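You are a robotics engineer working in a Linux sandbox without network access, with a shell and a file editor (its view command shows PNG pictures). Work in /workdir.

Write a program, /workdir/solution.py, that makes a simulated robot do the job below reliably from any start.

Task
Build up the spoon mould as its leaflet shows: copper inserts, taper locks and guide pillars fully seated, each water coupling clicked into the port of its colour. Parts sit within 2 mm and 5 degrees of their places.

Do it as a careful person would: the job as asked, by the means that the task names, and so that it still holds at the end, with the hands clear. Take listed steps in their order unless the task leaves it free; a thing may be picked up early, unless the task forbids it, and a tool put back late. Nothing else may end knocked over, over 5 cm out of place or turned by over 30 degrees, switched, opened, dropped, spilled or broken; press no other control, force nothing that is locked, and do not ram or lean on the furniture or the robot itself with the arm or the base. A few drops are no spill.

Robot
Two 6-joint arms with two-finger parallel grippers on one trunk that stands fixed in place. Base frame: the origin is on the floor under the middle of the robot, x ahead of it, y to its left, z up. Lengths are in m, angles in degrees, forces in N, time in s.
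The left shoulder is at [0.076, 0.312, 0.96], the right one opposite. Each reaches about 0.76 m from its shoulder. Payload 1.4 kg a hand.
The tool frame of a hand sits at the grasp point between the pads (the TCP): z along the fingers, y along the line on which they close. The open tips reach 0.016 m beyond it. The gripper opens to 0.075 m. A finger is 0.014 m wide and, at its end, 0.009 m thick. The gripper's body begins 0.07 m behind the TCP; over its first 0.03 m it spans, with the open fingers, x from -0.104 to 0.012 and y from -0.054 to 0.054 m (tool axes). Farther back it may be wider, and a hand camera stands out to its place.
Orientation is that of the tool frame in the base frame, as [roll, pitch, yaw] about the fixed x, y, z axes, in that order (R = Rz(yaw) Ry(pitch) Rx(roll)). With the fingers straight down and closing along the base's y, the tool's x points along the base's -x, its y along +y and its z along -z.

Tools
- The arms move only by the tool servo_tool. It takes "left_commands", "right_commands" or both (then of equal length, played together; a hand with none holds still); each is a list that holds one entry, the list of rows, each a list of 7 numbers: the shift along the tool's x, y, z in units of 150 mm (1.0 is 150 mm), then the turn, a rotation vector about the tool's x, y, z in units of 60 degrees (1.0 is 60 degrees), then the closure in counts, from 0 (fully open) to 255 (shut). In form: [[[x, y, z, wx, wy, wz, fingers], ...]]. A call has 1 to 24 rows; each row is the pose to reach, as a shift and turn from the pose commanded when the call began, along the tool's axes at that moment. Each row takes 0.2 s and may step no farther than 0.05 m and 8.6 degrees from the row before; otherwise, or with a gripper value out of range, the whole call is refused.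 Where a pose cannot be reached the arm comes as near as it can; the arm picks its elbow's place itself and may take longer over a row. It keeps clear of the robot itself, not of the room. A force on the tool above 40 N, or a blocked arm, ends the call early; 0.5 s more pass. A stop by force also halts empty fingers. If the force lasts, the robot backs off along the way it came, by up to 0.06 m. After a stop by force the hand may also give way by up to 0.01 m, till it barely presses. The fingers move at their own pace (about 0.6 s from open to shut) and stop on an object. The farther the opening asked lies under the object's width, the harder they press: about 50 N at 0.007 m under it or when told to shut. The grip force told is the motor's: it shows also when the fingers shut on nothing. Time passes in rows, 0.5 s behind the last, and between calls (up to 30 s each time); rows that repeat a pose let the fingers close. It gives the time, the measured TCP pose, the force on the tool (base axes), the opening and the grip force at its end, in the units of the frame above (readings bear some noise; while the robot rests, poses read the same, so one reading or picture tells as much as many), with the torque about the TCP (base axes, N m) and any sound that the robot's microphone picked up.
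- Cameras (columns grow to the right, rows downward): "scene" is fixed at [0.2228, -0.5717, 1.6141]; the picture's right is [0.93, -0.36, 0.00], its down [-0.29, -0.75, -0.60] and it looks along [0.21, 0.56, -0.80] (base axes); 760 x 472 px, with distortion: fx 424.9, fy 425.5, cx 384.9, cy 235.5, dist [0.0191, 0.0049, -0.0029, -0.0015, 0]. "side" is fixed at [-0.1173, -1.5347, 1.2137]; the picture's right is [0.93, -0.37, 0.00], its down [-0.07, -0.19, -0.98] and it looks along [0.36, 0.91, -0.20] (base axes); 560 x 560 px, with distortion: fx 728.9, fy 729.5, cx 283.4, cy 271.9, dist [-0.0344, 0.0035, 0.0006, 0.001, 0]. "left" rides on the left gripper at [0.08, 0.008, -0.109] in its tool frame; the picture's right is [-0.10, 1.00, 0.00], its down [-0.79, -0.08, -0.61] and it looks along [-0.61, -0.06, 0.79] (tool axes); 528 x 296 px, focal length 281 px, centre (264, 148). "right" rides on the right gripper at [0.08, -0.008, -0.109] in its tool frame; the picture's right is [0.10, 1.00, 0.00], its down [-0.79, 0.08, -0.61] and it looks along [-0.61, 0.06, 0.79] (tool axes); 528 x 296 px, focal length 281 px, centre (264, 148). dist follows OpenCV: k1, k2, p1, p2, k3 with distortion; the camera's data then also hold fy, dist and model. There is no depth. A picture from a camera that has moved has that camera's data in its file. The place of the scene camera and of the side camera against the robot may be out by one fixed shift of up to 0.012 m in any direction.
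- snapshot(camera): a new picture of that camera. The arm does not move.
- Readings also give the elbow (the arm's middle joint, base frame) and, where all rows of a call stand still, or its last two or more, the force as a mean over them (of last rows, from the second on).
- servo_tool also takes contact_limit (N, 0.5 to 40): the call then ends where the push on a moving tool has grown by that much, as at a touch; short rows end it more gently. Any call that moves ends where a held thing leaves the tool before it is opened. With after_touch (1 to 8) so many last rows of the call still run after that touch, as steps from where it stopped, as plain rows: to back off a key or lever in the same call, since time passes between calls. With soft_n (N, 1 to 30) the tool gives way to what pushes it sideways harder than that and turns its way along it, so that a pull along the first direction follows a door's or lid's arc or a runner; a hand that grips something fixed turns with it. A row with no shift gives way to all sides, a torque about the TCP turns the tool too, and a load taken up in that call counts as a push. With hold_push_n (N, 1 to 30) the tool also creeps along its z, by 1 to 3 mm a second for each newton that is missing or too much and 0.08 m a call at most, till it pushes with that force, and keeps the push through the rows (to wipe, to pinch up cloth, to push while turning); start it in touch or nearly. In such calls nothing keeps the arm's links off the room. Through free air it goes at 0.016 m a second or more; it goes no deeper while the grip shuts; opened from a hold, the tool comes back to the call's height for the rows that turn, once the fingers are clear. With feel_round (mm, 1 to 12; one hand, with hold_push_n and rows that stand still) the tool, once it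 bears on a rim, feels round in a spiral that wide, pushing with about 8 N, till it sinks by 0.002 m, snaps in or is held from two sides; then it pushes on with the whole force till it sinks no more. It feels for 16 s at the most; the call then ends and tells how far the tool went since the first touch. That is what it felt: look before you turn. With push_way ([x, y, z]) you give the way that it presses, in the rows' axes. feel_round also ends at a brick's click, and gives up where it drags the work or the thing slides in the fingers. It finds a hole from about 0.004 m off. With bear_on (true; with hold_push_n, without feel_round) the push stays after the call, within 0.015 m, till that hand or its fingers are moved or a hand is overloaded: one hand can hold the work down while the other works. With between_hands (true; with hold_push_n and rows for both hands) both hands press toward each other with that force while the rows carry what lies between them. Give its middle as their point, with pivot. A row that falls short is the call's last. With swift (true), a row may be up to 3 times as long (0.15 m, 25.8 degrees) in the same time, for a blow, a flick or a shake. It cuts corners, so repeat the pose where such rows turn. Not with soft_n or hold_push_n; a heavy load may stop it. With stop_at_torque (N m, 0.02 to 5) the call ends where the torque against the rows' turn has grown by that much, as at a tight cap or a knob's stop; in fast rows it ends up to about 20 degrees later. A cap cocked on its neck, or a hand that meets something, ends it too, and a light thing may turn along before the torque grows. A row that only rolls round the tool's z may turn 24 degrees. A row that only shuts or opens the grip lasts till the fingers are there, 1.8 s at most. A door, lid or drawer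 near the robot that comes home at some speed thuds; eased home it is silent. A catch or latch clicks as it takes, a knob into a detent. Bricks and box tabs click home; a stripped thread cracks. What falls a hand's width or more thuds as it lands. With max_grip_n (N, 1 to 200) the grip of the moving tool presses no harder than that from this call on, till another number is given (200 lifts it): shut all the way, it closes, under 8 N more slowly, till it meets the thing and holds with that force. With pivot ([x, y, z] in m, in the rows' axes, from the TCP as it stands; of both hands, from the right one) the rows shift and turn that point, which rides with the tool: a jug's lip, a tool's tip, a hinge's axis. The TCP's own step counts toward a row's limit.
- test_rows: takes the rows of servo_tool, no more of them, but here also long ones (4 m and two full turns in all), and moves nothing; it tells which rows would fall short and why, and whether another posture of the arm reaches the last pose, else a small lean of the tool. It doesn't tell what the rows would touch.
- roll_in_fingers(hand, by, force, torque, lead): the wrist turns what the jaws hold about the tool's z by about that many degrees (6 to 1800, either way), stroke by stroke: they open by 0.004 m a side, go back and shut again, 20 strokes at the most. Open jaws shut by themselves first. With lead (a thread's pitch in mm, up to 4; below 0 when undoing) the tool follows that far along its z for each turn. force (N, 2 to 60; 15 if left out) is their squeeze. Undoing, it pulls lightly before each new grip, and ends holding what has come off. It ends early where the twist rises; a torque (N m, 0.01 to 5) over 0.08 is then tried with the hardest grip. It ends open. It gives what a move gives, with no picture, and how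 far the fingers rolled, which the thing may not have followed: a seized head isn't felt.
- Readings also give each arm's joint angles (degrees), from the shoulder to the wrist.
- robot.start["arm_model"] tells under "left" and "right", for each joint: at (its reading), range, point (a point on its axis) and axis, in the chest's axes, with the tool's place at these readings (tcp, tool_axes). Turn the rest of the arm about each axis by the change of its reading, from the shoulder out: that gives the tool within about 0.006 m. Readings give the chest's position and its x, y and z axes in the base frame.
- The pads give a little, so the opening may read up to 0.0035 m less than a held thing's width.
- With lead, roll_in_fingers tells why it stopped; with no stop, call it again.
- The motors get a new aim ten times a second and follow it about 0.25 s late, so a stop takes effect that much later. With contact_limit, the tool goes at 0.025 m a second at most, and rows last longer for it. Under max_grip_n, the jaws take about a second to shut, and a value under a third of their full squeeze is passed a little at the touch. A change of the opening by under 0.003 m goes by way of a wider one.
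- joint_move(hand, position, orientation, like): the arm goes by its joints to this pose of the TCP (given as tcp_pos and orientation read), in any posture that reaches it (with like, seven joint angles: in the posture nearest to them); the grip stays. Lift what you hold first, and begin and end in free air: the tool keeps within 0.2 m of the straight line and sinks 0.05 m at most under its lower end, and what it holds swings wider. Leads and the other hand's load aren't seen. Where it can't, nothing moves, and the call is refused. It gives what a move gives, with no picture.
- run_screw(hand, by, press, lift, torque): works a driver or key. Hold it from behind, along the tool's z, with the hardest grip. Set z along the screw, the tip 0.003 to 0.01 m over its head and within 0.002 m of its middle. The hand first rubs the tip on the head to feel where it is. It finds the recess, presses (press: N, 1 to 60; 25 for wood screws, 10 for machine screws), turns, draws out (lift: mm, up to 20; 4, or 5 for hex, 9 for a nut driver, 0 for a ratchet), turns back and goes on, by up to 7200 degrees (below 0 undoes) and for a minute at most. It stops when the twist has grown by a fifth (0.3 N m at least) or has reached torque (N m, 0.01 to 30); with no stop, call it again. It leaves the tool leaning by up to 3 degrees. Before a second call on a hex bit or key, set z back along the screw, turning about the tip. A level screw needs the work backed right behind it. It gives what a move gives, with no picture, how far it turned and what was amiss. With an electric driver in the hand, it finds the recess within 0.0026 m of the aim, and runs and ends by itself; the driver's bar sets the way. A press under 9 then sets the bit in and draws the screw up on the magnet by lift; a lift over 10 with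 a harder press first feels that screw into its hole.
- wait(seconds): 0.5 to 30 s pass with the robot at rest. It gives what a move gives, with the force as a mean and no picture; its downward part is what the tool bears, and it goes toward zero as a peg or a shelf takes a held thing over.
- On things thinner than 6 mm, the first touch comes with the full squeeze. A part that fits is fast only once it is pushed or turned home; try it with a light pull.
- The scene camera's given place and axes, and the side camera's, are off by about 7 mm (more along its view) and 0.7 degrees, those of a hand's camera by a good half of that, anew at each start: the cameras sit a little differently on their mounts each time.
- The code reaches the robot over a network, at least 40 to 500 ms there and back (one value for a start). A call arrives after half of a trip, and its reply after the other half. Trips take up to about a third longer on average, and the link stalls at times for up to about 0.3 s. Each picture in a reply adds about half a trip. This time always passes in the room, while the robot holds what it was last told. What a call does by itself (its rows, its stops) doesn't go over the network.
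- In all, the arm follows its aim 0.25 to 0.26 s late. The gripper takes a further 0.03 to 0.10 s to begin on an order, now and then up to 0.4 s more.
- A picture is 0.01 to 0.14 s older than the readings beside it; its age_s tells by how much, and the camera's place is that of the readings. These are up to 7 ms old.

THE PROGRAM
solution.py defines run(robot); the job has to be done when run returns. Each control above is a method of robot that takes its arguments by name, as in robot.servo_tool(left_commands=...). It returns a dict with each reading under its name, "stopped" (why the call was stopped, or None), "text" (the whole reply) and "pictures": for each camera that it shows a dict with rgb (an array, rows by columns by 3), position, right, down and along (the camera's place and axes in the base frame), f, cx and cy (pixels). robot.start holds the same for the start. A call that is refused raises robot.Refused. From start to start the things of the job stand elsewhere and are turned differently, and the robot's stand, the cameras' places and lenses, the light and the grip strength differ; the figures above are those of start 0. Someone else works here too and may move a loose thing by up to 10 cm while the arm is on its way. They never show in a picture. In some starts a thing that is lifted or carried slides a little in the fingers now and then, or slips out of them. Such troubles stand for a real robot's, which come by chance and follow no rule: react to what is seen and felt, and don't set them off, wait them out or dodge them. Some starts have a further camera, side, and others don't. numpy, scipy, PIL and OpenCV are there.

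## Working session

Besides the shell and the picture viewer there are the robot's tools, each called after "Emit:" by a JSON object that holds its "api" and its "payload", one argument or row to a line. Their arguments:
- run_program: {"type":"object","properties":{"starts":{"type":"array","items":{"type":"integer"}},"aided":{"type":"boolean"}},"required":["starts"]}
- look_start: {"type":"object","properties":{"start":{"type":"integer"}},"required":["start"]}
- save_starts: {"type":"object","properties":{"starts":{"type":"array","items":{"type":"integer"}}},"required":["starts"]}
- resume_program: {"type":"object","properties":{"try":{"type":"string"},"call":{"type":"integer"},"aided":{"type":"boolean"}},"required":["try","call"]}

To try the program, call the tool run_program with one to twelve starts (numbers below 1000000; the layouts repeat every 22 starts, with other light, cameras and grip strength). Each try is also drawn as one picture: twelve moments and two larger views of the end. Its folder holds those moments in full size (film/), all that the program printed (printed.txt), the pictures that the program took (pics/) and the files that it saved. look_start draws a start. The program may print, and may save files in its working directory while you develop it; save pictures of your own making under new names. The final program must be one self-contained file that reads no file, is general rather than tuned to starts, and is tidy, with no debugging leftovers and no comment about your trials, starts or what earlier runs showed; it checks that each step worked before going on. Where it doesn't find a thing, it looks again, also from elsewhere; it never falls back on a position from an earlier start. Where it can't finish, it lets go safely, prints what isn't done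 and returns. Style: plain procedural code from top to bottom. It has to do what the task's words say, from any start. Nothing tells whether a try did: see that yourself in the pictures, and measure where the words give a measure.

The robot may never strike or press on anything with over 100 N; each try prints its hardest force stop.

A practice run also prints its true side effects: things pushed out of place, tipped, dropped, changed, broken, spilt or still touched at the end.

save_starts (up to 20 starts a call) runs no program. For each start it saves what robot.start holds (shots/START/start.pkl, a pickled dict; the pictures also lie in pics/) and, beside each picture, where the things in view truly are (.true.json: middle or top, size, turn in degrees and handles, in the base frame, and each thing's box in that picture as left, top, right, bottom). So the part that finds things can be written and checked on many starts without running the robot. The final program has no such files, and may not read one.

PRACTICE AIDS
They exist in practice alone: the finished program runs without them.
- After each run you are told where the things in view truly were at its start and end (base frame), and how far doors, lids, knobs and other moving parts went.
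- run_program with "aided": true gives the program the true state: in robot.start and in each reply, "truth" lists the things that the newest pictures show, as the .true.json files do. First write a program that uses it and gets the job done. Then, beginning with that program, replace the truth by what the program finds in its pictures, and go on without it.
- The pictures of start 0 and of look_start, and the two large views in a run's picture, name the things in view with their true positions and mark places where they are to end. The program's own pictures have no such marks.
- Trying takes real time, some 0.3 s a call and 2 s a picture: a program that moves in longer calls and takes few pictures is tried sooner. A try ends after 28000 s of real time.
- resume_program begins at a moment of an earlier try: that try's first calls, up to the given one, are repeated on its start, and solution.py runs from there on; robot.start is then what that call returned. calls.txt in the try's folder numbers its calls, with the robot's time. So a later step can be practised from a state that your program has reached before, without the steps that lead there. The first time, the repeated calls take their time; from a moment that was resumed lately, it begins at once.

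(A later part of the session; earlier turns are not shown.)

Emit:
{"api": "run_program", "payload": {
  "starts": [286,287,288,289,290,291,292,293]
}}

```text
start 286: the program ran to its end; ended at 2397 s after 944 calls; force stops 0; side effects: none; picture: runs/058_start286/film.png
truly, at the start (base frame, m): cavity insert middle [0.721, 0.311, 0.752], turned 8.0 degrees; cavity insert middle [0.422, 0.098, 0.752], turned 101.0 degrees; cavity insert middle [0.421, -0.011, 0.752], turned 151.0 degrees; cavity insert middle [0.51, -0.257, 0.752], turned 62.0 degrees; guide pillar middle [0.379, -0.101, 0.778], turned -5.0 degrees; guide pillar middle [0.416, -0.16, 0.778], turned -19.0 degrees; guide pillar middle [0.45, -0.098, 0.778], turned -113.0 degrees; thick guide pillar middle [0.633, -0.253, 0.778], turned 47.0 degrees; taper lock middle [0.506, 0.264, 0.757], turned 145.0 degrees; taper lock middle [0.424, 0.268, 0.757], turned 79.0 degrees; blue water coupling middle [0.476, 0.203, 0.763], turned -105.0 degrees; red water coupling middle [0.657, 0.236, 0.763], turned -169.0 degrees; blue hose plug middle [0.396, -0.388, 0.747], turned 180.0 degrees; yellow hose plug middle [0.436, -0.388, 0.747], turned 180.0 degrees; blue hose plug middle [0.476, -0.388, 0.747], turned 180.0 degrees; yellow hose plug middle [0.516, -0.388, 0.747], turned 180.0 degrees
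truly, at the end (base frame, m): cavity insert middle [0.544, 0.003, 0.779], turned -90.0 degrees; cavity insert middle [0.606, 0.097, 0.779], turned 90.0 degrees; cavity insert middle [0.606, 0.003, 0.779], turned -90.0 degrees; cavity insert middle [0.544, 0.097, 0.779], turned 90.0 degrees; guide pillar middle [0.641, -0.052, 0.792], turned -67.0 degrees; guide pillar middle [0.641, 0.152, 0.792], turned -19.0 degrees; guide pillar middle [0.509, 0.152, 0.792], turned -11.0 degrees; thick guide pillar middle [0.509, -0.052, 0.792], turned 61.0 degrees; taper lock middle [0.503, 0.05, 0.786], turned 115.0 degrees; taper lock middle [0.647, 0.05, 0.786], turned -11.0 degrees; blue water coupling middle [0.551, 0.198, 0.783], turned 135.0 degrees; red water coupling middle [0.599, 0.198, 0.784], turned 147.0 degrees; blue hose plug middle [0.396, -0.388, 0.747], turned 180.0 degrees; yellow hose plug middle [0.436, -0.388, 0.747], turned 180.0 degrees; blue hose plug middle [0.476, -0.388, 0.747], turned 180.0 degrees; yellow hose plug middle [0.516, -0.388, 0.747], turned 180.0 degrees
Trying again: the left arm was stopped: stopped in row 8 (left hand): the held thing left the tool; the commanded pose is now the measured one
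The mould is built up.

start 287: the program ran to its end; ended at 840 s after 442 calls; force stops 0; side effects: none; picture: runs/058_start287/film.png
truly, at the start (base frame, m): cavity insert middle [0.331, 0.075, 0.752], turned -86.0 degrees; cavity insert middle [0.391, 0.099, 0.752], turned -87.0 degrees; cavity insert middle [0.345, -0.042, 0.752], turned -44.0 degrees; cavity insert middle [0.376, -0.304, 0.752], turned -140.0 degrees; guide pillar middle [0.64, -0.122, 0.778], turned -7.0 degrees; guide pillar middle [0.628, -0.063, 0.778], turned 83.0 degrees; guide pillar middle [0.653, -0.207, 0.778], turned -100.0 degrees; thick guide pillar middle [0.482, -0.336, 0.778], turned -18.0 degrees; taper lock middle [0.661, 0.275, 0.757], turned -157.0 degrees; taper lock middle [0.357, 0.167, 0.757], turned -21.0 degrees; blue water coupling middle [0.438, 0.233, 0.763], turned -129.0 degrees; red water coupling middle [0.383, 0.25, 0.763], turned -161.0 degrees; blue hose plug middle [0.346, -0.438, 0.747], turned 180.0 degrees; yellow hose plug middle [0.386, -0.438, 0.747], turned 180.0 degrees; blue hose plug middle [0.426, -0.438, 0.747], turned 180.0 degrees; yellow hose plug middle [0.466, -0.438, 0.747], turned 180.0 degrees
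truly, at the end (base frame, m): cavity insert middle [0.556, 0.047, 0.779], turned 90.0 degrees; cavity insert middle [0.494, -0.047, 0.779], turned -90.0 degrees; cavity insert middle [0.494, 0.047, 0.779], turned 90.0 degrees; cavity insert middle [0.556, -0.047, 0.779], turned -91.0 degrees; guide pillar middle [0.591, -0.102, 0.792], turned -51.0 degrees; guide pillar middle [0.459, 0.102, 0.792], turned -171.0 degrees; guide pillar middle [0.591, 0.102, 0.792], turned -70.0 degrees; thick guide pillar middle [0.459, -0.102, 0.792], turned -123.0 degrees; taper lock middle [0.453, 0.0, 0.786], turned -171.0 degrees; taper lock middle [0.597, 0.0, 0.786], turned -65.0 degrees; blue water coupling middle [0.501, 0.148, 0.783], turned -174.0 degrees; red water coupling middle [0.549, 0.148, 0.783], turned -117.0 degrees; blue hose plug middle [0.346, -0.438, 0.747], turned 180.0 degrees; yellow hose plug middle [0.386, -0.438, 0.747], turned 180.0 degrees; blue hose plug middle [0.426, -0.438, 0.747], turned 180.0 degrees; yellow hose plug middle [0.466, -0.438, 0.747], turned 180.0 degrees
The mould is built up.

start 288: the program ran to its end; ended at 939 s after 436 calls; force stops 0; side effects: none; picture: runs/058_start288/film.png
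truly, at the start (base frame, m): cavity insert middle [0.369, 0.223, 0.752], turned -66.0 degrees; cavity insert middle [0.628, 0.189, 0.752], turned 168.0 degrees; cavity insert middle [0.351, -0.049, 0.752], turned 179.0 degrees; cavity insert middle [0.417, -0.161, 0.752], turned 138.0 degrees; guide pillar middle [0.391, -0.274, 0.778], turned -171.0 degrees; guide pillar middle [0.507, -0.178, 0.778], turned -108.0 degrees; guide pillar middle [0.63, -0.007, 0.778], turned 101.0 degrees; thick guide pillar middle [0.495, -0.321, 0.778], turned -66.0 degrees; taper lock middle [0.389, 0.136, 0.757], turned 94.0 degrees; taper lock middle [0.337, 0.05, 0.757], turned -130.0 degrees; blue water coupling middle [0.479, 0.282, 0.763], turned -163.0 degrees; red water coupling middle [0.441, 0.228, 0.763], turned -5.0 degrees; blue hose plug middle [0.346, -0.438, 0.747], turned 180.0 degrees; yellow hose plug middle [0.386, -0.438, 0.747], turned 180.0 degrees; blue hose plug middle [0.426, -0.438, 0.747], turned 180.0 degrees; yellow hose plug middle [0.466, -0.438, 0.747], turned 180.0 degrees
truly, at the end (base frame, m): cavity insert middle [0.556, -0.047, 0.779], turned -90.0 degrees; cavity insert middle [0.556, 0.047, 0.779], turned 90.0 degrees; cavity insert middle [0.494, 0.047, 0.779], turned 90.0 degrees; cavity insert middle [0.494, -0.047, 0.779], turned -90.0 degrees; guide pillar middle [0.591, -0.102, 0.792], turned -81.0 degrees; guide pillar middle [0.591, 0.102, 0.792], turned -137.0 degrees; guide pillar middle [0.459, 0.102, 0.792], turned 13.0 degrees; thick guide pillar middle [0.459, -0.102, 0.792], turned 175.0 degrees; taper lock middle [0.597, 0.0, 0.786], turned 63.0 degrees; taper lock middle [0.453, 0.0, 0.786], turned -25.0 degrees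; blue water coupling middle [0.501, 0.148, 0.783], turned 136.0 degrees; red water coupling middle [0.549, 0.148, 0.783], turned 100.0 degrees; blue hose plug middle [0.346, -0.438, 0.747], turned 180.0 degrees; yellow hose plug middle [0.386, -0.438, 0.747], turned 180.0 degrees; blue hose plug middle [0.426, -0.438, 0.747], turned 180.0 degrees; yellow hose plug middle [0.466, -0.438, 0.747], turned 180.0 degrees
The mould is built up.

start 289: the program ran to its end; ended at 926 s after 472 calls; force stops 0; side effects: none; picture: runs/058_start289/film.png
truly, at the start (base frame, m): cavity insert middle [0.413, 0.17, 0.752], turned 13.0 degrees; cavity insert middle [0.408, 0.016, 0.752], turned 137.0 degrees; cavity insert middle [0.401, -0.076, 0.752], turned 49.0 degrees; cavity insert middle [0.474, -0.302, 0.752], turned 136.0 degrees; guide pillar middle [0.431, -0.146, 0.778], turned 35.0 degrees; guide pillar middle [0.584, -0.317, 0.778], turned 70.0 degrees; guide pillar middle [0.69, 0.036, 0.778], turned -55.0 degrees; thick guide pillar middle [0.673, -0.173, 0.778], turned -85.0 degrees; taper lock middle [0.382, 0.25, 0.757], turned -43.0 degrees; taper lock middle [0.544, 0.277, 0.757], turned -113.0 degrees; blue water coupling middle [0.748, 0.255, 0.763], turned 130.0 degrees; red water coupling middle [0.543, 0.224, 0.763], turned -155.0 degrees; blue hose plug middle [0.396, -0.438, 0.747], turned 180.0 degrees; yellow hose plug middle [0.436, -0.438, 0.747], turned 180.0 degrees; blue hose plug middle [0.476, -0.438, 0.747], turned 180.0 degrees; yellow hose plug middle [0.516, -0.438, 0.747], turned 180.0 degrees
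truly, at the end (base frame, m): cavity insert middle [0.606, -0.047, 0.779], turned -90.0 degrees; cavity insert middle [0.606, 0.047, 0.779], turned 90.0 degrees; cavity insert middle [0.544, 0.047, 0.779], turned 90.0 degrees; cavity insert middle [0.544, -0.047, 0.779], turned -90.0 degrees; guide pillar middle [0.641, 0.102, 0.792], turned 37.0 degrees; guide pillar middle [0.641, -0.102, 0.792], turned 142.0 degrees; guide pillar middle [0.509, 0.102, 0.792], turned -116.0 degrees; thick guide pillar middle [0.509, -0.102, 0.792], turned -161.0 degrees; taper lock middle [0.503, 0.0, 0.786], turned -122.0 degrees; taper lock middle [0.647, 0.0, 0.786], turned -99.0 degrees; blue water coupling middle [0.551, 0.148, 0.783], turned 56.0 degrees; red water coupling middle [0.599, 0.148, 0.783], turned 160.0 degrees; blue hose plug middle [0.396, -0.438, 0.747], turned 180.0 degrees; yellow hose plug middle [0.436, -0.438, 0.747], turned 180.0 degrees; blue hose plug middle [0.476, -0.438, 0.747], turned 180.0 degrees; yellow hose plug middle [0.516, -0.438, 0.747], turned 180.0 degrees
Trying again: the left arm was stopped: stopped in row 9 (left hand): the held thing left the tool; the commanded pose is now the measured one
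The mould is built up.

start 290: the program ran to its end; ended at 2437 s after 824 calls; force stops 0; side effects: mould pillar1 on the floor; picture: runs/058_start290/film.png
truly, at the start (base frame, m): cavity insert middle [0.403, 0.105, 0.752], turned -15.0 degrees; cavity insert middle [0.501, 0.299, 0.752], turned -92.0 degrees; cavity insert middle [0.428, -0.025, 0.752], turned -14.0 degrees; cavity insert middle [0.528, -0.265, 0.752], turned 102.0 degrees; guide pillar middle [0.398, -0.224, 0.778], turned 177.0 degrees; guide pillar middle [0.473, 0.111, 0.778], turned 67.0 degrees; guide pillar middle [0.602, -0.111, 0.778], turned -74.0 degrees; thick guide pillar middle [0.394, -0.103, 0.778], turned 51.0 degrees; taper lock middle [0.4, 0.177, 0.757], turned -97.0 degrees; taper lock middle [0.58, 0.331, 0.757], turned -127.0 degrees; blue water coupling middle [0.416, 0.241, 0.763], turned 103.0 degrees; red water coupling middle [0.679, 0.157, 0.763], turned -163.0 degrees; blue hose plug middle [0.396, -0.388, 0.747], turned 180.0 degrees; yellow hose plug middle [0.436, -0.388, 0.747], turned 180.0 degrees; blue hose plug middle [0.476, -0.388, 0.747], turned 180.0 degrees; yellow hose plug middle [0.516, -0.388, 0.747], turned 180.0 degrees
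truly, at the end (base frame, m): cavity insert middle [0.544, 0.097, 0.779], turned 90.0 degrees; cavity insert middle [0.606, 0.003, 0.779], turned -90.0 degrees; cavity insert middle [0.606, 0.097, 0.779], turned 90.0 degrees; cavity insert middle [0.544, 0.003, 0.779], turned -89.0 degrees; guide pillar middle [0.641, 0.152, 0.792], turned -139.0 degrees; guide pillar middle [0.361, 0.239, 0.01], turned -162.0 degrees; guide pillar middle [0.641, -0.052, 0.792], turned -100.0 degrees; thick guide pillar middle [0.388, -0.302, 0.778], turned 111.0 degrees; taper lock middle [0.647, 0.05, 0.786], turned -170.0 degrees; taper lock middle [0.503, 0.05, 0.786], turned 160.0 degrees; blue water coupling middle [0.551, 0.198, 0.783], turned -137.0 degrees; red water coupling middle [0.599, 0.198, 0.783], turned 122.0 degrees; blue hose plug middle [0.396, -0.388, 0.747], turned 180.0 degrees; yellow hose plug middle [0.436, -0.388, 0.747], turned 180.0 degrees; blue hose plug middle [0.476, -0.388, 0.747], turned 180.0 degrees; yellow hose plug middle [0.516, -0.388, 0.747], turned 180.0 degrees
Trying again: the right arm was stopped: stopped in row 13 (right hand): the held thing left the tool; the commanded pose is now the measured one
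Trying again: the right arm was stopped: stopped in row 10 (right hand): the held thing left the tool; the commanded pose is now the measured one
Trying again: the fingers did not get to the part
Trying again: the fingers did not get to the part
Not done: pillar, thick

start 291: the program ran to its end; ended at 826 s after 452 calls; force stops 0; side effects: none; picture: runs/058_start291/film.png
truly, at the start (base frame, m): cavity insert middle [0.64, 0.09, 0.752], turned -80.0 degrees; cavity insert middle [0.347, 0.11, 0.752], turned -56.0 degrees; cavity insert middle [0.387, -0.141, 0.752], turned 132.0 degrees; cavity insert middle [0.359, -0.003, 0.752], turned 36.0 degrees; guide pillar middle [0.648, 0.008, 0.778], turned 109.0 degrees; guide pillar middle [0.594, -0.06, 0.778], turned -4.0 degrees; guide pillar middle [0.501, -0.228, 0.778], turned 82.0 degrees; thick guide pillar middle [0.648, -0.195, 0.778], turned -140.0 degrees; taper lock middle [0.422, 0.368, 0.757], turned 23.0 degrees; taper lock middle [0.335, 0.204, 0.757], turned -65.0 degrees; blue water coupling middle [0.386, 0.289, 0.763], turned 117.0 degrees; red water coupling middle [0.488, 0.316, 0.763], turned -70.0 degrees; blue hose plug middle [0.346, -0.338, 0.747], turned 180.0 degrees; yellow hose plug middle [0.386, -0.338, 0.747], turned 180.0 degrees; blue hose plug middle [0.426, -0.338, 0.747], turned 180.0 degrees; yellow hose plug middle [0.466, -0.338, 0.747], turned 180.0 degrees
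truly, at the end (base frame, m): cavity insert middle [0.494, 0.053, 0.779], turned -90.0 degrees; cavity insert middle [0.556, 0.147, 0.779], turned 90.0 degrees; cavity insert middle [0.494, 0.147, 0.779], turned 90.0 degrees; cavity insert middle [0.556, 0.053, 0.779], turned -90.0 degrees; guide pillar middle [0.459, 0.202, 0.792], turned 60.0 degrees; guide pillar middle [0.591, 0.202, 0.792], turned -65.0 degrees; guide pillar middle [0.591, -0.002, 0.792], turned 37.0 degrees; thick guide pillar middle [0.459, -0.002, 0.792], turned -145.0 degrees; taper lock middle [0.597, 0.1, 0.786], turned -67.0 degrees; taper lock middle [0.453, 0.1, 0.786], turned -96.0 degrees; blue water coupling middle [0.501, 0.248, 0.783], turned -169.0 degrees; red water coupling middle [0.549, 0.248, 0.783], turned 34.0 degrees; blue hose plug middle [0.346, -0.338, 0.747], turned 180.0 degrees; yellow hose plug middle [0.386, -0.338, 0.747], turned 180.0 degrees; blue hose plug middle [0.426, -0.338, 0.747], turned 180.0 degrees; yellow hose plug middle [0.466, -0.338, 0.747], turned 180.0 degrees
The mould is built up.

start 292: the program ran to its end; ended at 892 s after 499 calls; force stops 0; side effects: none; picture: runs/058_start292/film.png
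truly, at the start (base frame, m): cavity insert middle [0.44, 0.235, 0.752], turned -28.0 degrees; cavity insert middle [0.349, 0.103, 0.752], turned 149.0 degrees; cavity insert middle [0.422, -0.086, 0.752], turned 34.0 degrees; cavity insert middle [0.424, -0.261, 0.752], turned 152.0 degrees; guide pillar middle [0.69, -0.29, 0.778], turned 180.0 degrees; guide pillar middle [0.697, -0.245, 0.778], turned 47.0 degrees; guide pillar middle [0.469, -0.177, 0.778], turned -126.0 degrees; thick guide pillar middle [0.617, -0.287, 0.778], turned 73.0 degrees; taper lock middle [0.696, 0.203, 0.757], turned 7.0 degrees; taper lock middle [0.512, 0.269, 0.757], turned 162.0 degrees; blue water coupling middle [0.559, 0.226, 0.763], turned 165.0 degrees; red water coupling middle [0.699, 0.268, 0.763], turned 47.0 degrees; blue hose plug middle [0.396, -0.438, 0.747], turned 180.0 degrees; yellow hose plug middle [0.436, -0.438, 0.747], turned 180.0 degrees; blue hose plug middle [0.476, -0.438, 0.747], turned 180.0 degrees; yellow hose plug middle [0.516, -0.438, 0.747], turned 180.0 degrees
truly, at the end (base frame, m): cavity insert middle [0.606, -0.047, 0.779], turned -90.0 degrees; cavity insert middle [0.544, 0.047, 0.779], turned 90.0 degrees; cavity insert middle [0.606, 0.047, 0.779], turned 90.0 degrees; cavity insert middle [0.544, -0.047, 0.779], turned -90.0 degrees; guide pillar middle [0.641, -0.102, 0.792], turned 180.0 degrees; guide pillar middle [0.509, 0.102, 0.792], turned 66.0 degrees; guide pillar middle [0.641, 0.102, 0.792], turned -97.0 degrees; thick guide pillar middle [0.509, -0.102, 0.792], turned 13.0 degrees; taper lock middle [0.503, 0.0, 0.786], turned 22.0 degrees; taper lock middle [0.647, 0.0, 0.786], turned 131.0 degrees; blue water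 coupling middle [0.551, 0.148, 0.783], turned 106.0 degrees; red water coupling middle [0.599, 0.148, 0.783], turned 72.0 degrees; blue hose plug middle [0.396, -0.438, 0.747], turned 180.0 degrees; yellow hose plug middle [0.436, -0.438, 0.747], turned 180.0 degrees; blue hose plug middle [0.476, -0.438, 0.747], turned 180.0 degrees; yellow hose plug middle [0.516, -0.438, 0.747], turned 180.0 degrees
Trying again: the left arm was stopped: stopped in row 9 (left hand): the held thing left the tool; the commanded pose is now the measured one
The mould is built up.

start 293: the program ran to its end; ended at 892 s after 452 calls; force stops 0; side effects: none; picture: runs/058_start293/film.png
truly, at the start (base frame, m): cavity insert middle [0.416, 0.199, 0.752], turned -167.0 degrees; cavity insert middle [0.364, 0.003, 0.752], turned -116.0 degrees; cavity insert middle [0.349, 0.107, 0.752], turned 70.0 degrees; cavity insert middle [0.355, -0.125, 0.752], turned -54.0 degrees; guide pillar middle [0.628, -0.005, 0.778], turned -119.0 degrees; guide pillar middle [0.365, -0.211, 0.778], turned -111.0 degrees; guide pillar middle [0.389, -0.038, 0.75], turned -95.0 degrees; thick guide pillar middle [0.742, -0.27, 0.778], turned -59.0 degrees; taper lock middle [0.37, 0.261, 0.757], turned -142.0 degrees; taper lock middle [0.552, 0.288, 0.757], turned 35.0 degrees; blue water coupling middle [0.548, 0.197, 0.755], turned 143.0 degrees; red water coupling middle [0.631, 0.195, 0.763], turned 0.0 degrees; blue hose plug middle [0.346, -0.438, 0.747], turned 180.0 degrees; yellow hose plug middle [0.386, -0.438, 0.747], turned 180.0 degrees; blue hose plug middle [0.426, -0.438, 0.747], turned 180.0 degrees; yellow hose plug middle [0.466, -0.438,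 0.747], turned 180.0 degrees
truly, at the end (base frame, m): cavity insert middle [0.556, 0.047, 0.779], turned 90.0 degrees; cavity insert middle [0.556, -0.047, 0.779], turned -90.0 degrees; cavity insert middle [0.494, 0.047, 0.779], turned 90.0 degrees; cavity insert middle [0.494, -0.047, 0.779], turned -90.0 degrees; guide pillar middle [0.591, -0.102, 0.792], turned -103.0 degrees; guide pillar middle [0.591, 0.102, 0.792], turned -127.0 degrees; guide pillar middle [0.459, 0.102, 0.792], turned 35.0 degrees; thick guide pillar middle [0.459, -0.102, 0.792], turned -104.0 degrees; taper lock middle [0.597, 0.0, 0.786], turned 143.0 degrees; taper lock middle [0.453, 0.0, 0.786], turned -11.0 degrees; blue water coupling middle [0.501, 0.148, 0.783], turned -60.0 degrees; red water coupling middle [0.549, 0.148, 0.783], turned -60.0 degrees; blue hose plug middle [0.346, -0.438, 0.747], turned 180.0 degrees; yellow hose plug middle [0.386, -0.438, 0.747], turned 180.0 degrees; blue hose plug middle [0.426, -0.438, 0.747], turned 180.0 degrees; yellow hose plug middle [0.466, -0.438, 0.747], turned 180.0 degrees
The mould is built up.
```

```bash
cd /workdir; ls runs/058_start290/film; awk '{print $1,$2,$4}' runs/058_start290/calls.txt | grep -n wait; ls runs/058_start290/pics | grep png | tr '\n' ' ' | sed 's/.png//g;s/_right/r/g;s/_left/l/g'; echo; grep wait runs/058_start286/calls.txt; ls runs/058_start286/pics | grep png | tr '\n' ' ' | sed 's/.png//g;s/_right/r/g;s/_left/l/g'
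```

```text
00_0s.png
01_60s.png
02_137s.png
03_221s.png
04_344s.png
05_533s.png
06_742s.png
07_1017s.png
08_1256s.png
09_1594s.png
10_1985s.png
11_2437s.png
358:358 660.7 wait
391:391 727.9 wait
000l 000r 000_scene 000_side 006l 010l 014l 017l 021l 024l 028l 032l 036l 041r 045r 049r 052r 056r 059r 063r 067r 071r 074r 081l 093l 100l 104l 108l 111l 122l 132l 136l 142r 156r 159l 171r 176r 180r 192r 204r 208r 212l 222l 236l 240l 245l 256l 268l 273l 276l 279l 289l 305l 308l 317l 330l 333l 337l 342r 345r 348r 351r 357l 376l 385l 390l 394r 405r 409r 412r 415r 419r 422r 426r 429r 440r 445r 448r 451r 454r 459r 462r 465r 469r 473r 476r 479r 484l 487l 490l 495l 500r 503r 507r 527r 550l 574l 579l 585r 589r 592r 595r 598r 601r 629r 640r 644r 647r 651r 667r 672r 676r 680r 684r 687r 690r 693r 698r 702r 705r 708r 712r 715r 718r 721r 726r 729r 733l 736l 739l 742l 745l 748l 752l 755l 758l 761l 764l 768l 773l 776l 779l 782l 786r 789r 794l 797l 801r 804r 808l 812l 816l 820l 823l 826l 829l 832l 835l 838l 841l 844l 847l 851l 854l 857l 861l 864l 867l 871l 874l 878l 882l 885l 888l 
163 382.0 s wait
000l 000r 000_scene 000_side 006l 010l 014l 018l 021l 025l 029l 033l 037l 043r 047r 051r 055r 058r 062r 066r 070r 075l 086l 094l 099l 1000r 1003r 1006r 1009r 102l 117l 120r 127l 132l 136r 147r 167r 171r 176l 181l 185l 189l 201l 204l 208l 211l 215l 232l 238l 241l 244l 248l 266l 271l 275l 278l 281l 285l 290l 309l 314l 317l 321l 324l 346l 352l 355l 358l 361l 381l 386l 390l 393l 396l 421l 426l 430l 433l 436l 452l 457l 460l 463l 466l 484l 489l 492l 495l 499l 503l 507l 527l 532l 535l 538l 542l 561l 566l 570l 573l 576l 594l 600l 603l 606l 609l 625l 631l 634l 637l 640l 644l 649l 664l 669l 672l 675l 678l 683l 687l 705l 711l 714l 717l 720l 747l 757l 761l 771l 782l 786l 789l 799l 810l 814l 817l 820l 829l 843l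 846l 856l 872l 875l 878l 887l 895l 899l 902l 906r 909r 922r 929r 933r 937l 949l 959l 963l 966l 971r 980r 990r 994r 997r 
```

View /workdir/runs/058_start290/film.png

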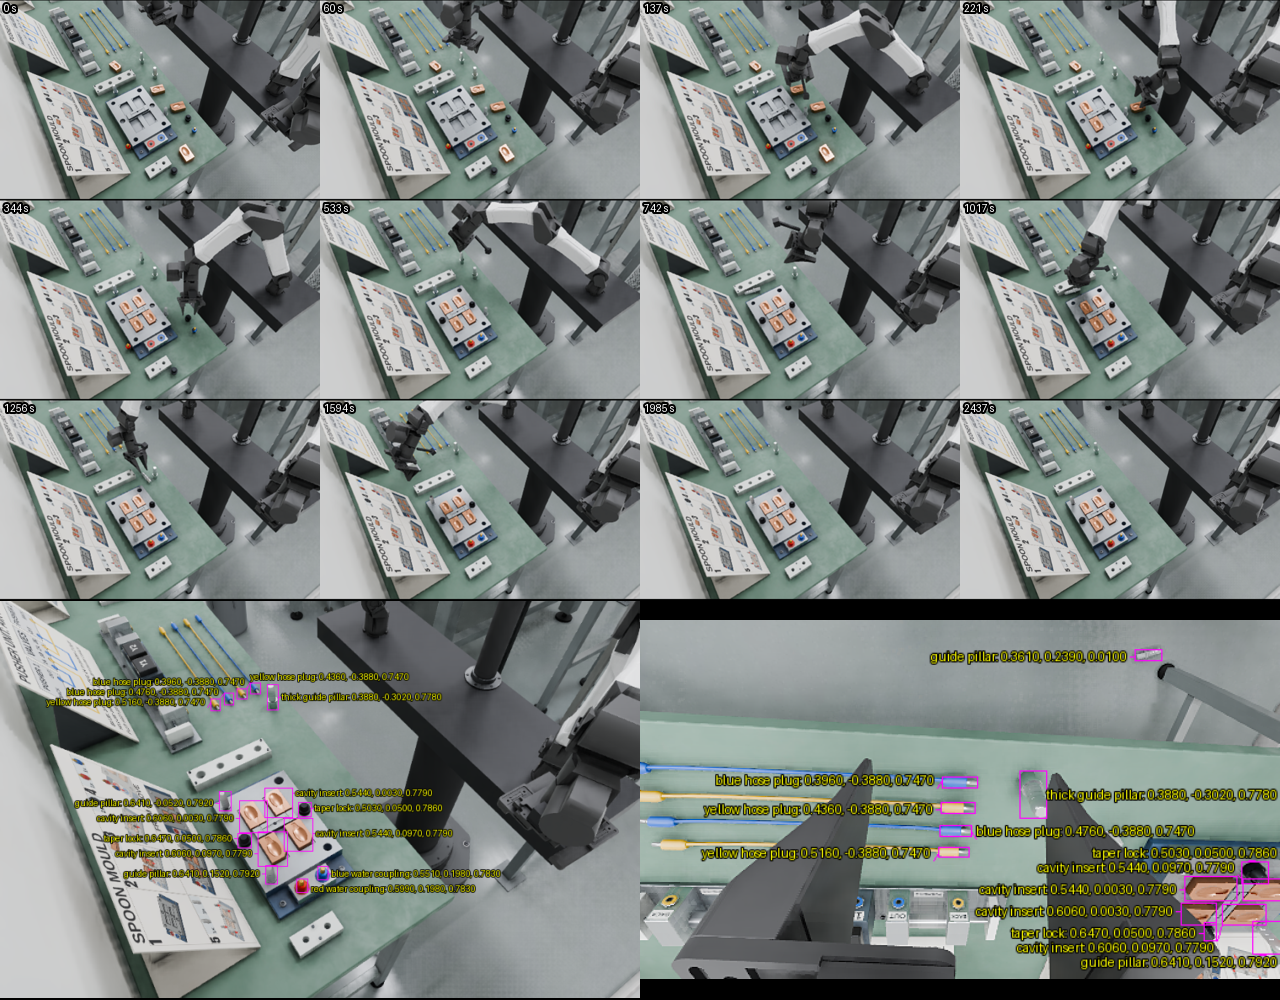

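```bash
cd /workdir; cat > /tmp/s.py <<'E'
import cv2,glob,numpy as np
d='runs/058_start290/'
ims=[]
for n in (394,405,409,412,415,419,422,426,429,440,445,448,451,454,459,462):
    f=glob.glob(d+f'pics/{n}_*.png')[0];i=np.ascontiguousarray(cv2.resize(cv2.imread(f)[::-1,::-1],(440,247)));cv2.putText(i,str(n),(3,16),0,.6,(0,255,255),2);ims.append(i)
top=np.vstack([np.hstack(ims[k:k+4]) for k in range(0,16,4)])
fs=[cv2.resize(cv2.imread(d+'film/'+f)[40:330,130:560],(586,395)) for f in ('05_533s.png','06_742s.png','07_1017s.png')]
low=np.hstack(fs);low=cv2.copyMakeBorder(low,0,0,0,top.shape[1]-low.shape[1],0)
cv2.imwrite('v/a.png',np.vstack([top,low]))
E
python /tmp/s.py; sed -n '352,362p;386,396p' runs/058_start290/calls.txt | tr '\n' ';'
```

```text
352 649.0 s servo_tool;353 651.4 s servo_tool;354 653.7 s servo_tool;355 654.7 s servo_tool;356 655.7 s servo_tool;357 659.1 s servo_tool;358 660.7 s wait;359 661.5 s joint_move;360 664.3 s servo_tool;361 665.1 s joint_move;362 665.2 s snapshot;386 719.3 s servo_tool;387 721.5 s servo_tool;388 722.5 s servo_tool;389 723.6 s servo_tool;390 726.3 s servo_tool;391 727.9 s wait;392 728.7 s joint_move;393 733.7 s servo_tool;394 734.5 s joint_move;395 734.6 s snapshot;396 740.4 s servo_tool;
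```

View /workdir/v/a.png

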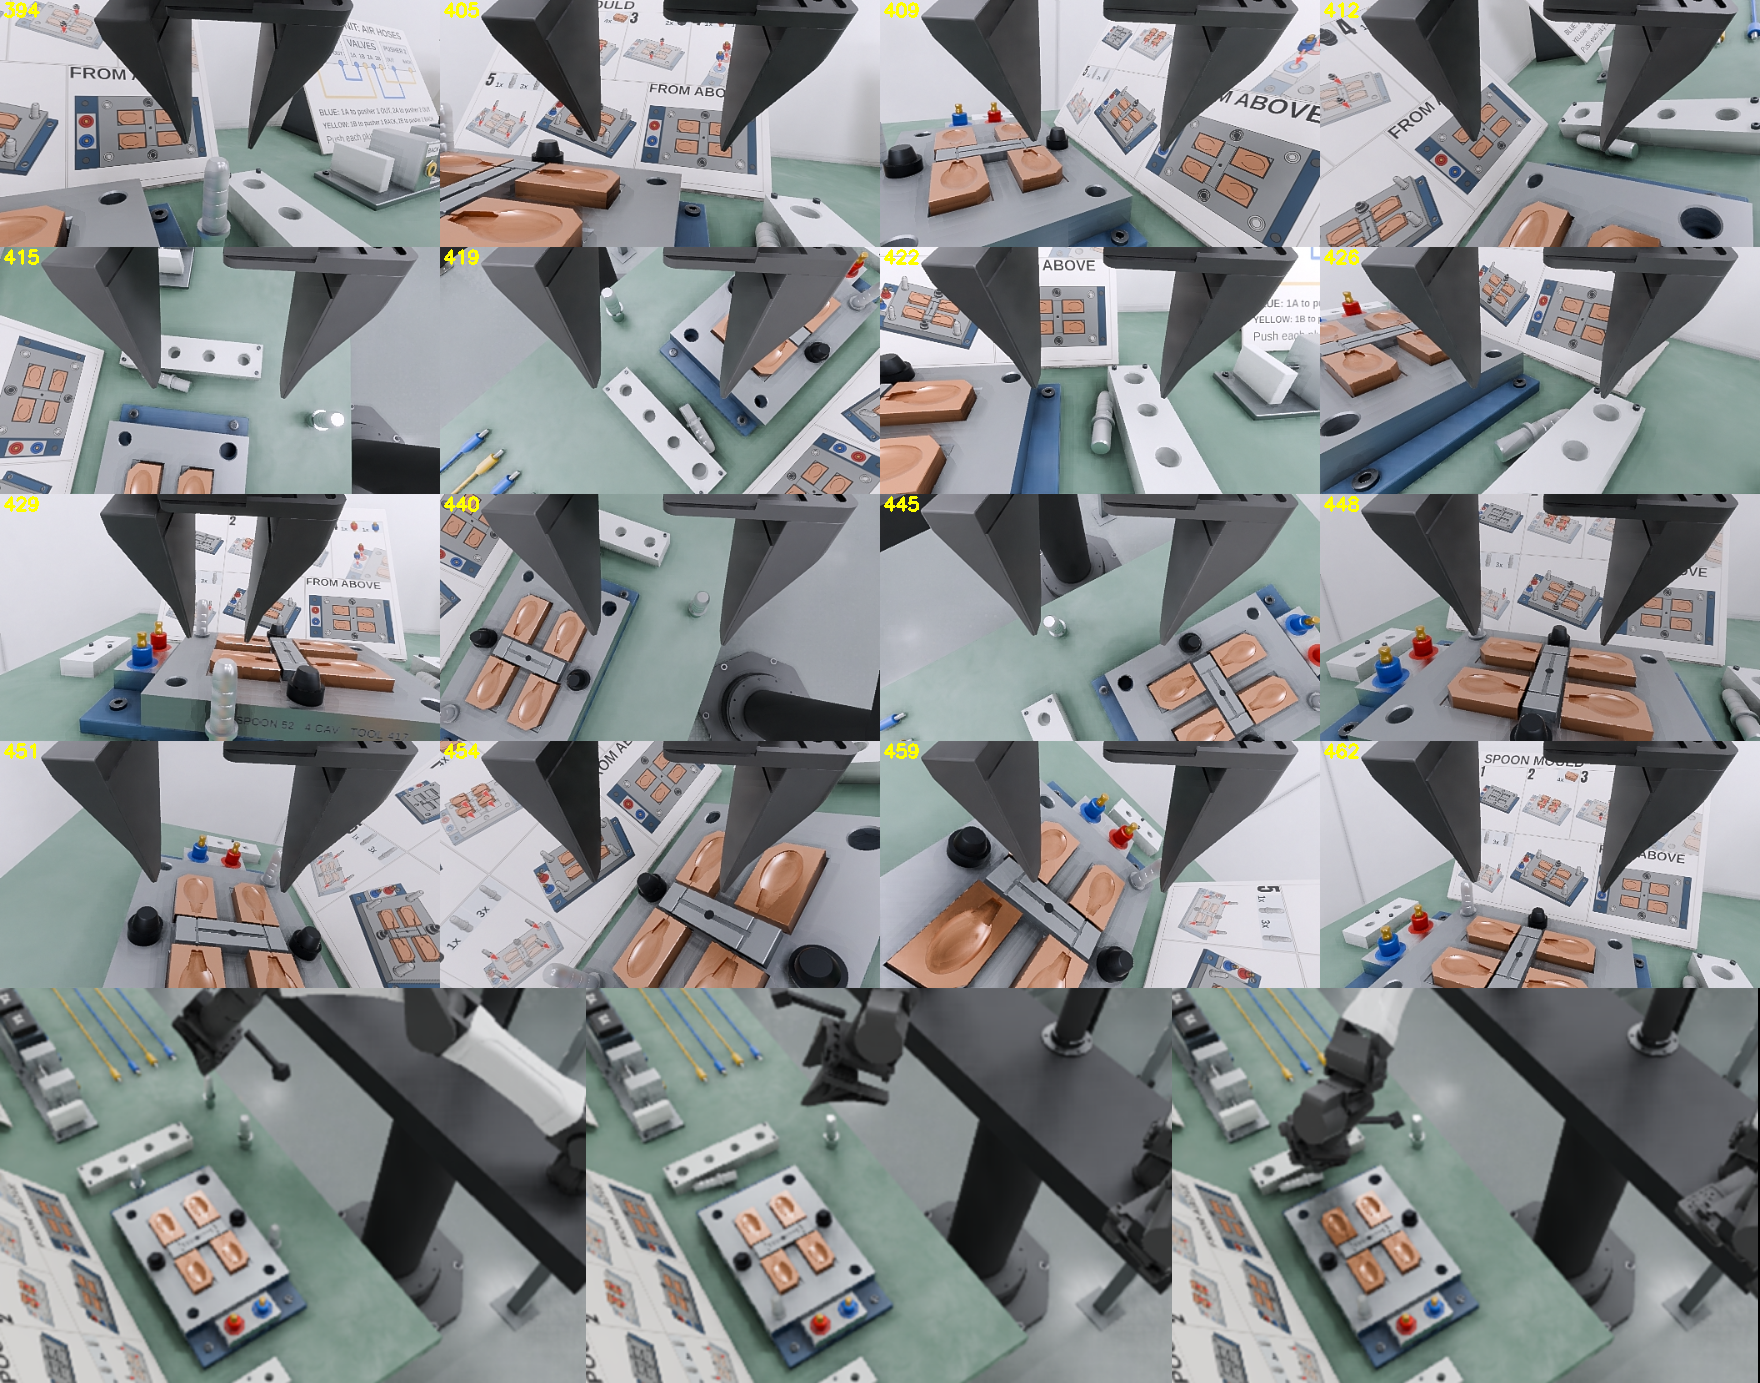

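```bash
cd /workdir; cat > /tmp/s.py <<'E'
import cv2,glob,numpy as np
d='runs/058_start286/'
ims=[]
for n in (176,189,201,211,215,232,238,248,266,271,290,309,314,324,346,352,361,381,386,396,421,426,436,452,457,466,484,489,705,711,720,747):
    f=glob.glob(d+f'pics/{n}_*.png')[0];i=np.ascontiguousarray(cv2.resize(cv2.imread(f)[::-1,::-1],(400,224)));cv2.putText(i,str(n),(3,16),0,.6,(0,255,255),2);ims.append(i)
cv2.imwrite('v/a.png',np.vstack([np.hstack(ims[k:k+4]) for k in range(0,32,4)]))
E
python /tmp/s.py
```

```text
(no output)
```

View /workdir/v/a.png

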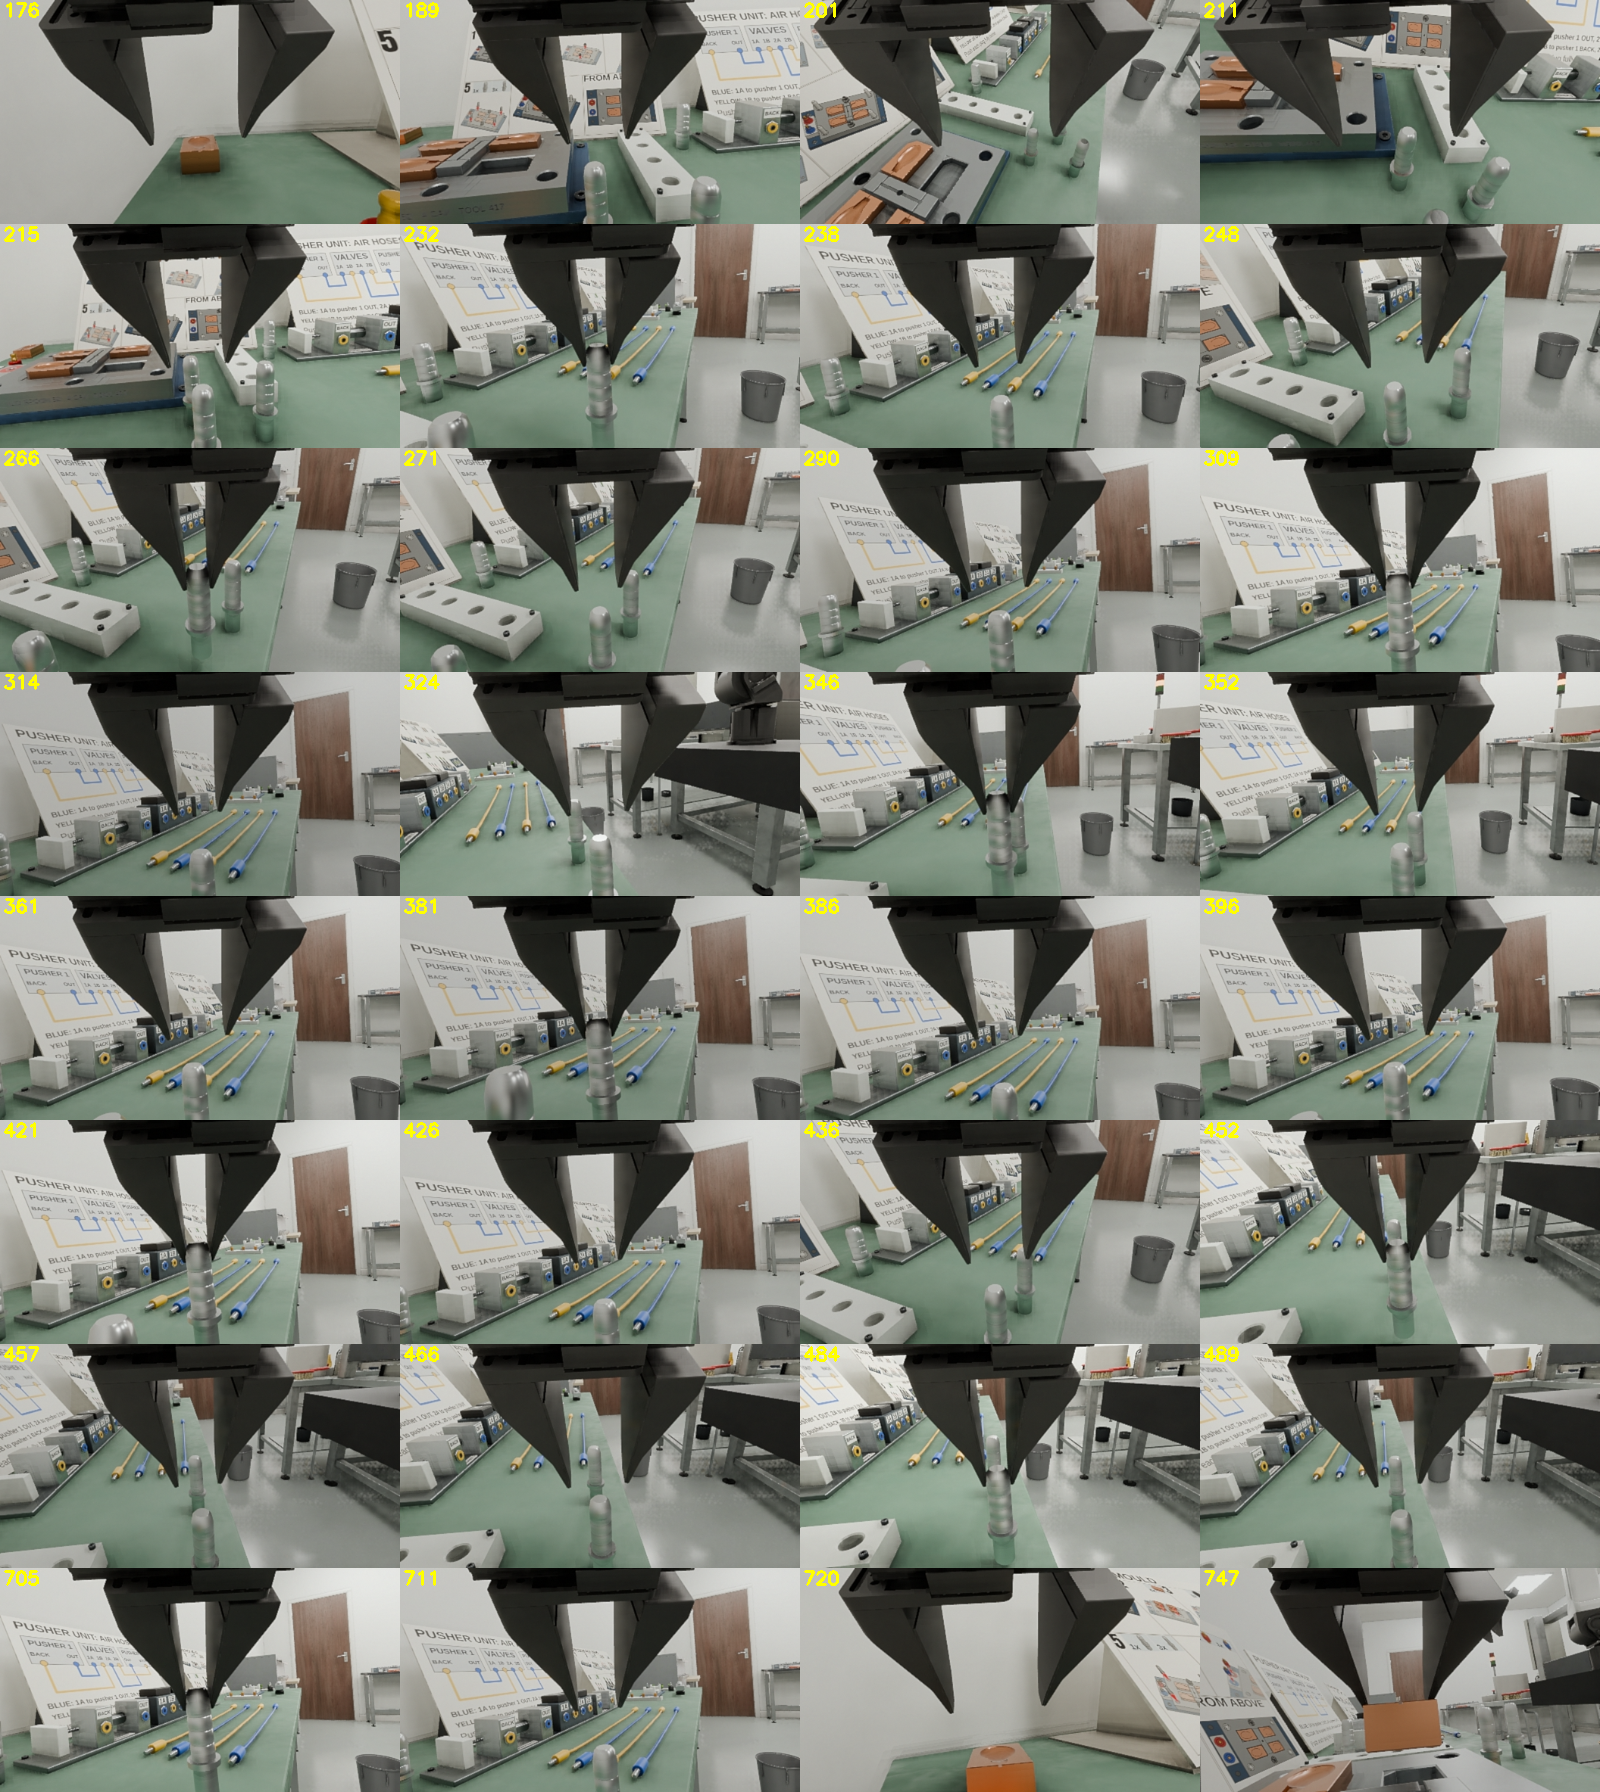

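Emit:
{"api": "run_program", "payload": {
  "starts": [294,295]
}}

```text
start 294: the program ran to its end; ended at 998 s after 482 calls; force stops 0; side effects: none; picture: runs/059_start294/film.png
truly, at the start (base frame, m): cavity insert middle [0.418, 0.248, 0.752], turned 154.0 degrees; cavity insert middle [0.404, 0.039, 0.752], turned 170.0 degrees; cavity insert middle [0.534, -0.249, 0.752], turned 76.0 degrees; cavity insert middle [0.402, -0.035, 0.752], turned -142.0 degrees; guide pillar middle [0.429, -0.242, 0.778], turned 178.0 degrees; guide pillar middle [0.686, -0.037, 0.778], turned 109.0 degrees; guide pillar middle [0.592, -0.232, 0.778], turned 178.0 degrees; thick guide pillar middle [0.729, -0.226, 0.778], turned 141.0 degrees; taper lock middle [0.411, 0.097, 0.757], turned -84.0 degrees; taper lock middle [0.528, 0.239, 0.757], turned 102.0 degrees; blue water coupling middle [0.471, 0.314, 0.763], turned -137.0 degrees; red water coupling middle [0.412, 0.187, 0.763], turned 81.0 degrees; blue hose plug middle [0.396, -0.388, 0.747], turned 180.0 degrees; yellow hose plug middle [0.436, -0.388, 0.747], turned 180.0 degrees; blue hose plug middle [0.476, -0.388, 0.747], turned 180.0 degrees; yellow hose plug middle [0.516, -0.388, 0.747], turned 180.0 degrees
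truly, at the end (base frame, m): cavity insert middle [0.606, 0.097, 0.779], turned 90.0 degrees; cavity insert middle [0.544, 0.097, 0.779], turned 90.0 degrees; cavity insert middle [0.544, 0.003, 0.779], turned -90.0 degrees; cavity insert middle [0.606, 0.003, 0.779], turned -90.0 degrees; guide pillar middle [0.641, 0.152, 0.792], turned 163.0 degrees; guide pillar middle [0.509, 0.152, 0.792], turned 112.0 degrees; guide pillar middle [0.641, -0.052, 0.792], turned -136.0 degrees; thick guide pillar middle [0.509, -0.052, 0.792], turned 97.0 degrees; taper lock middle [0.647, 0.05, 0.786], turned -140.0 degrees; taper lock middle [0.503, 0.05, 0.786], turned 11.0 degrees; blue water coupling middle [0.551, 0.198, 0.783], turned -16.0 degrees; red water coupling middle [0.599, 0.198, 0.783], turned 50.0 degrees; blue hose plug middle [0.396, -0.388, 0.747], turned 180.0 degrees; yellow hose plug middle [0.436, -0.388, 0.747], turned 180.0 degrees; blue hose plug middle [0.476, -0.388, 0.747], turned 180.0 degrees; yellow hose plug middle [0.516, -0.388, 0.747], turned 180.0 degrees
The mould is built up.

start 295: the program ran to its end; ended at 808 s after 449 calls; force stops 0; side effects: none; picture: runs/059_start295/film.png
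truly, at the start (base frame, m): cavity insert middle [0.42, -0.181, 0.752], turned 2.0 degrees; cavity insert middle [0.369, 0.054, 0.752], turned 145.0 degrees; cavity insert middle [0.368, -0.047, 0.752], turned -98.0 degrees; cavity insert middle [0.33, -0.138, 0.752], turned -47.0 degrees; guide pillar middle [0.433, -0.262, 0.778], turned -129.0 degrees; guide pillar middle [0.503, -0.299, 0.778], turned -164.0 degrees; guide pillar middle [0.648, -0.135, 0.778], turned 128.0 degrees; thick guide pillar middle [0.675, -0.255, 0.778], turned 179.0 degrees; taper lock middle [0.407, 0.237, 0.757], turned 65.0 degrees; taper lock middle [0.391, 0.175, 0.757], turned 142.0 degrees; blue water coupling middle [0.462, 0.288, 0.763], turned 97.0 degrees; red water coupling middle [0.348, 0.284, 0.763], turned -64.0 degrees; blue hose plug middle [0.346, -0.438, 0.747], turned 180.0 degrees; yellow hose plug middle [0.386, -0.438, 0.747], turned 180.0 degrees; blue hose plug middle [0.426, -0.438, 0.747], turned 180.0 degrees; yellow hose plug middle [0.466, -0.438, 0.747], turned 180.0 degrees
truly, at the end (base frame, m): cavity insert middle [0.494, -0.047, 0.779], turned -90.0 degrees; cavity insert middle [0.556, 0.047, 0.779], turned 90.0 degrees; cavity insert middle [0.556, -0.047, 0.779], turned -90.0 degrees; cavity insert middle [0.494, 0.047, 0.779], turned 90.0 degrees; guide pillar middle [0.591, 0.102, 0.792], turned -151.0 degrees; guide pillar middle [0.459, 0.102, 0.792], turned -44.0 degrees; guide pillar middle [0.591, -0.102, 0.792], turned 70.0 degrees; thick guide pillar middle [0.459, -0.102, 0.792], turned 126.0 degrees; taper lock middle [0.453, 0.0, 0.786], turned 141.0 degrees; taper lock middle [0.597, 0.0, 0.786], turned 76.0 degrees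; blue water coupling middle [0.501, 0.148, 0.783], turned -69.0 degrees; red water coupling middle [0.549, 0.148, 0.783], turned -49.0 degrees; blue hose plug middle [0.346, -0.438, 0.747], turned 180.0 degrees; yellow hose plug middle [0.386, -0.438, 0.747], turned 180.0 degrees; blue hose plug middle [0.426, -0.438, 0.747], turned 180.0 degrees; yellow hose plug middle [0.466, -0.438, 0.747], turned 180.0 degrees
Trying again: the right arm was stopped: stopped in row 8 (right hand): the held thing left the tool; the commanded pose is now the measured one
The mould is built up.
```

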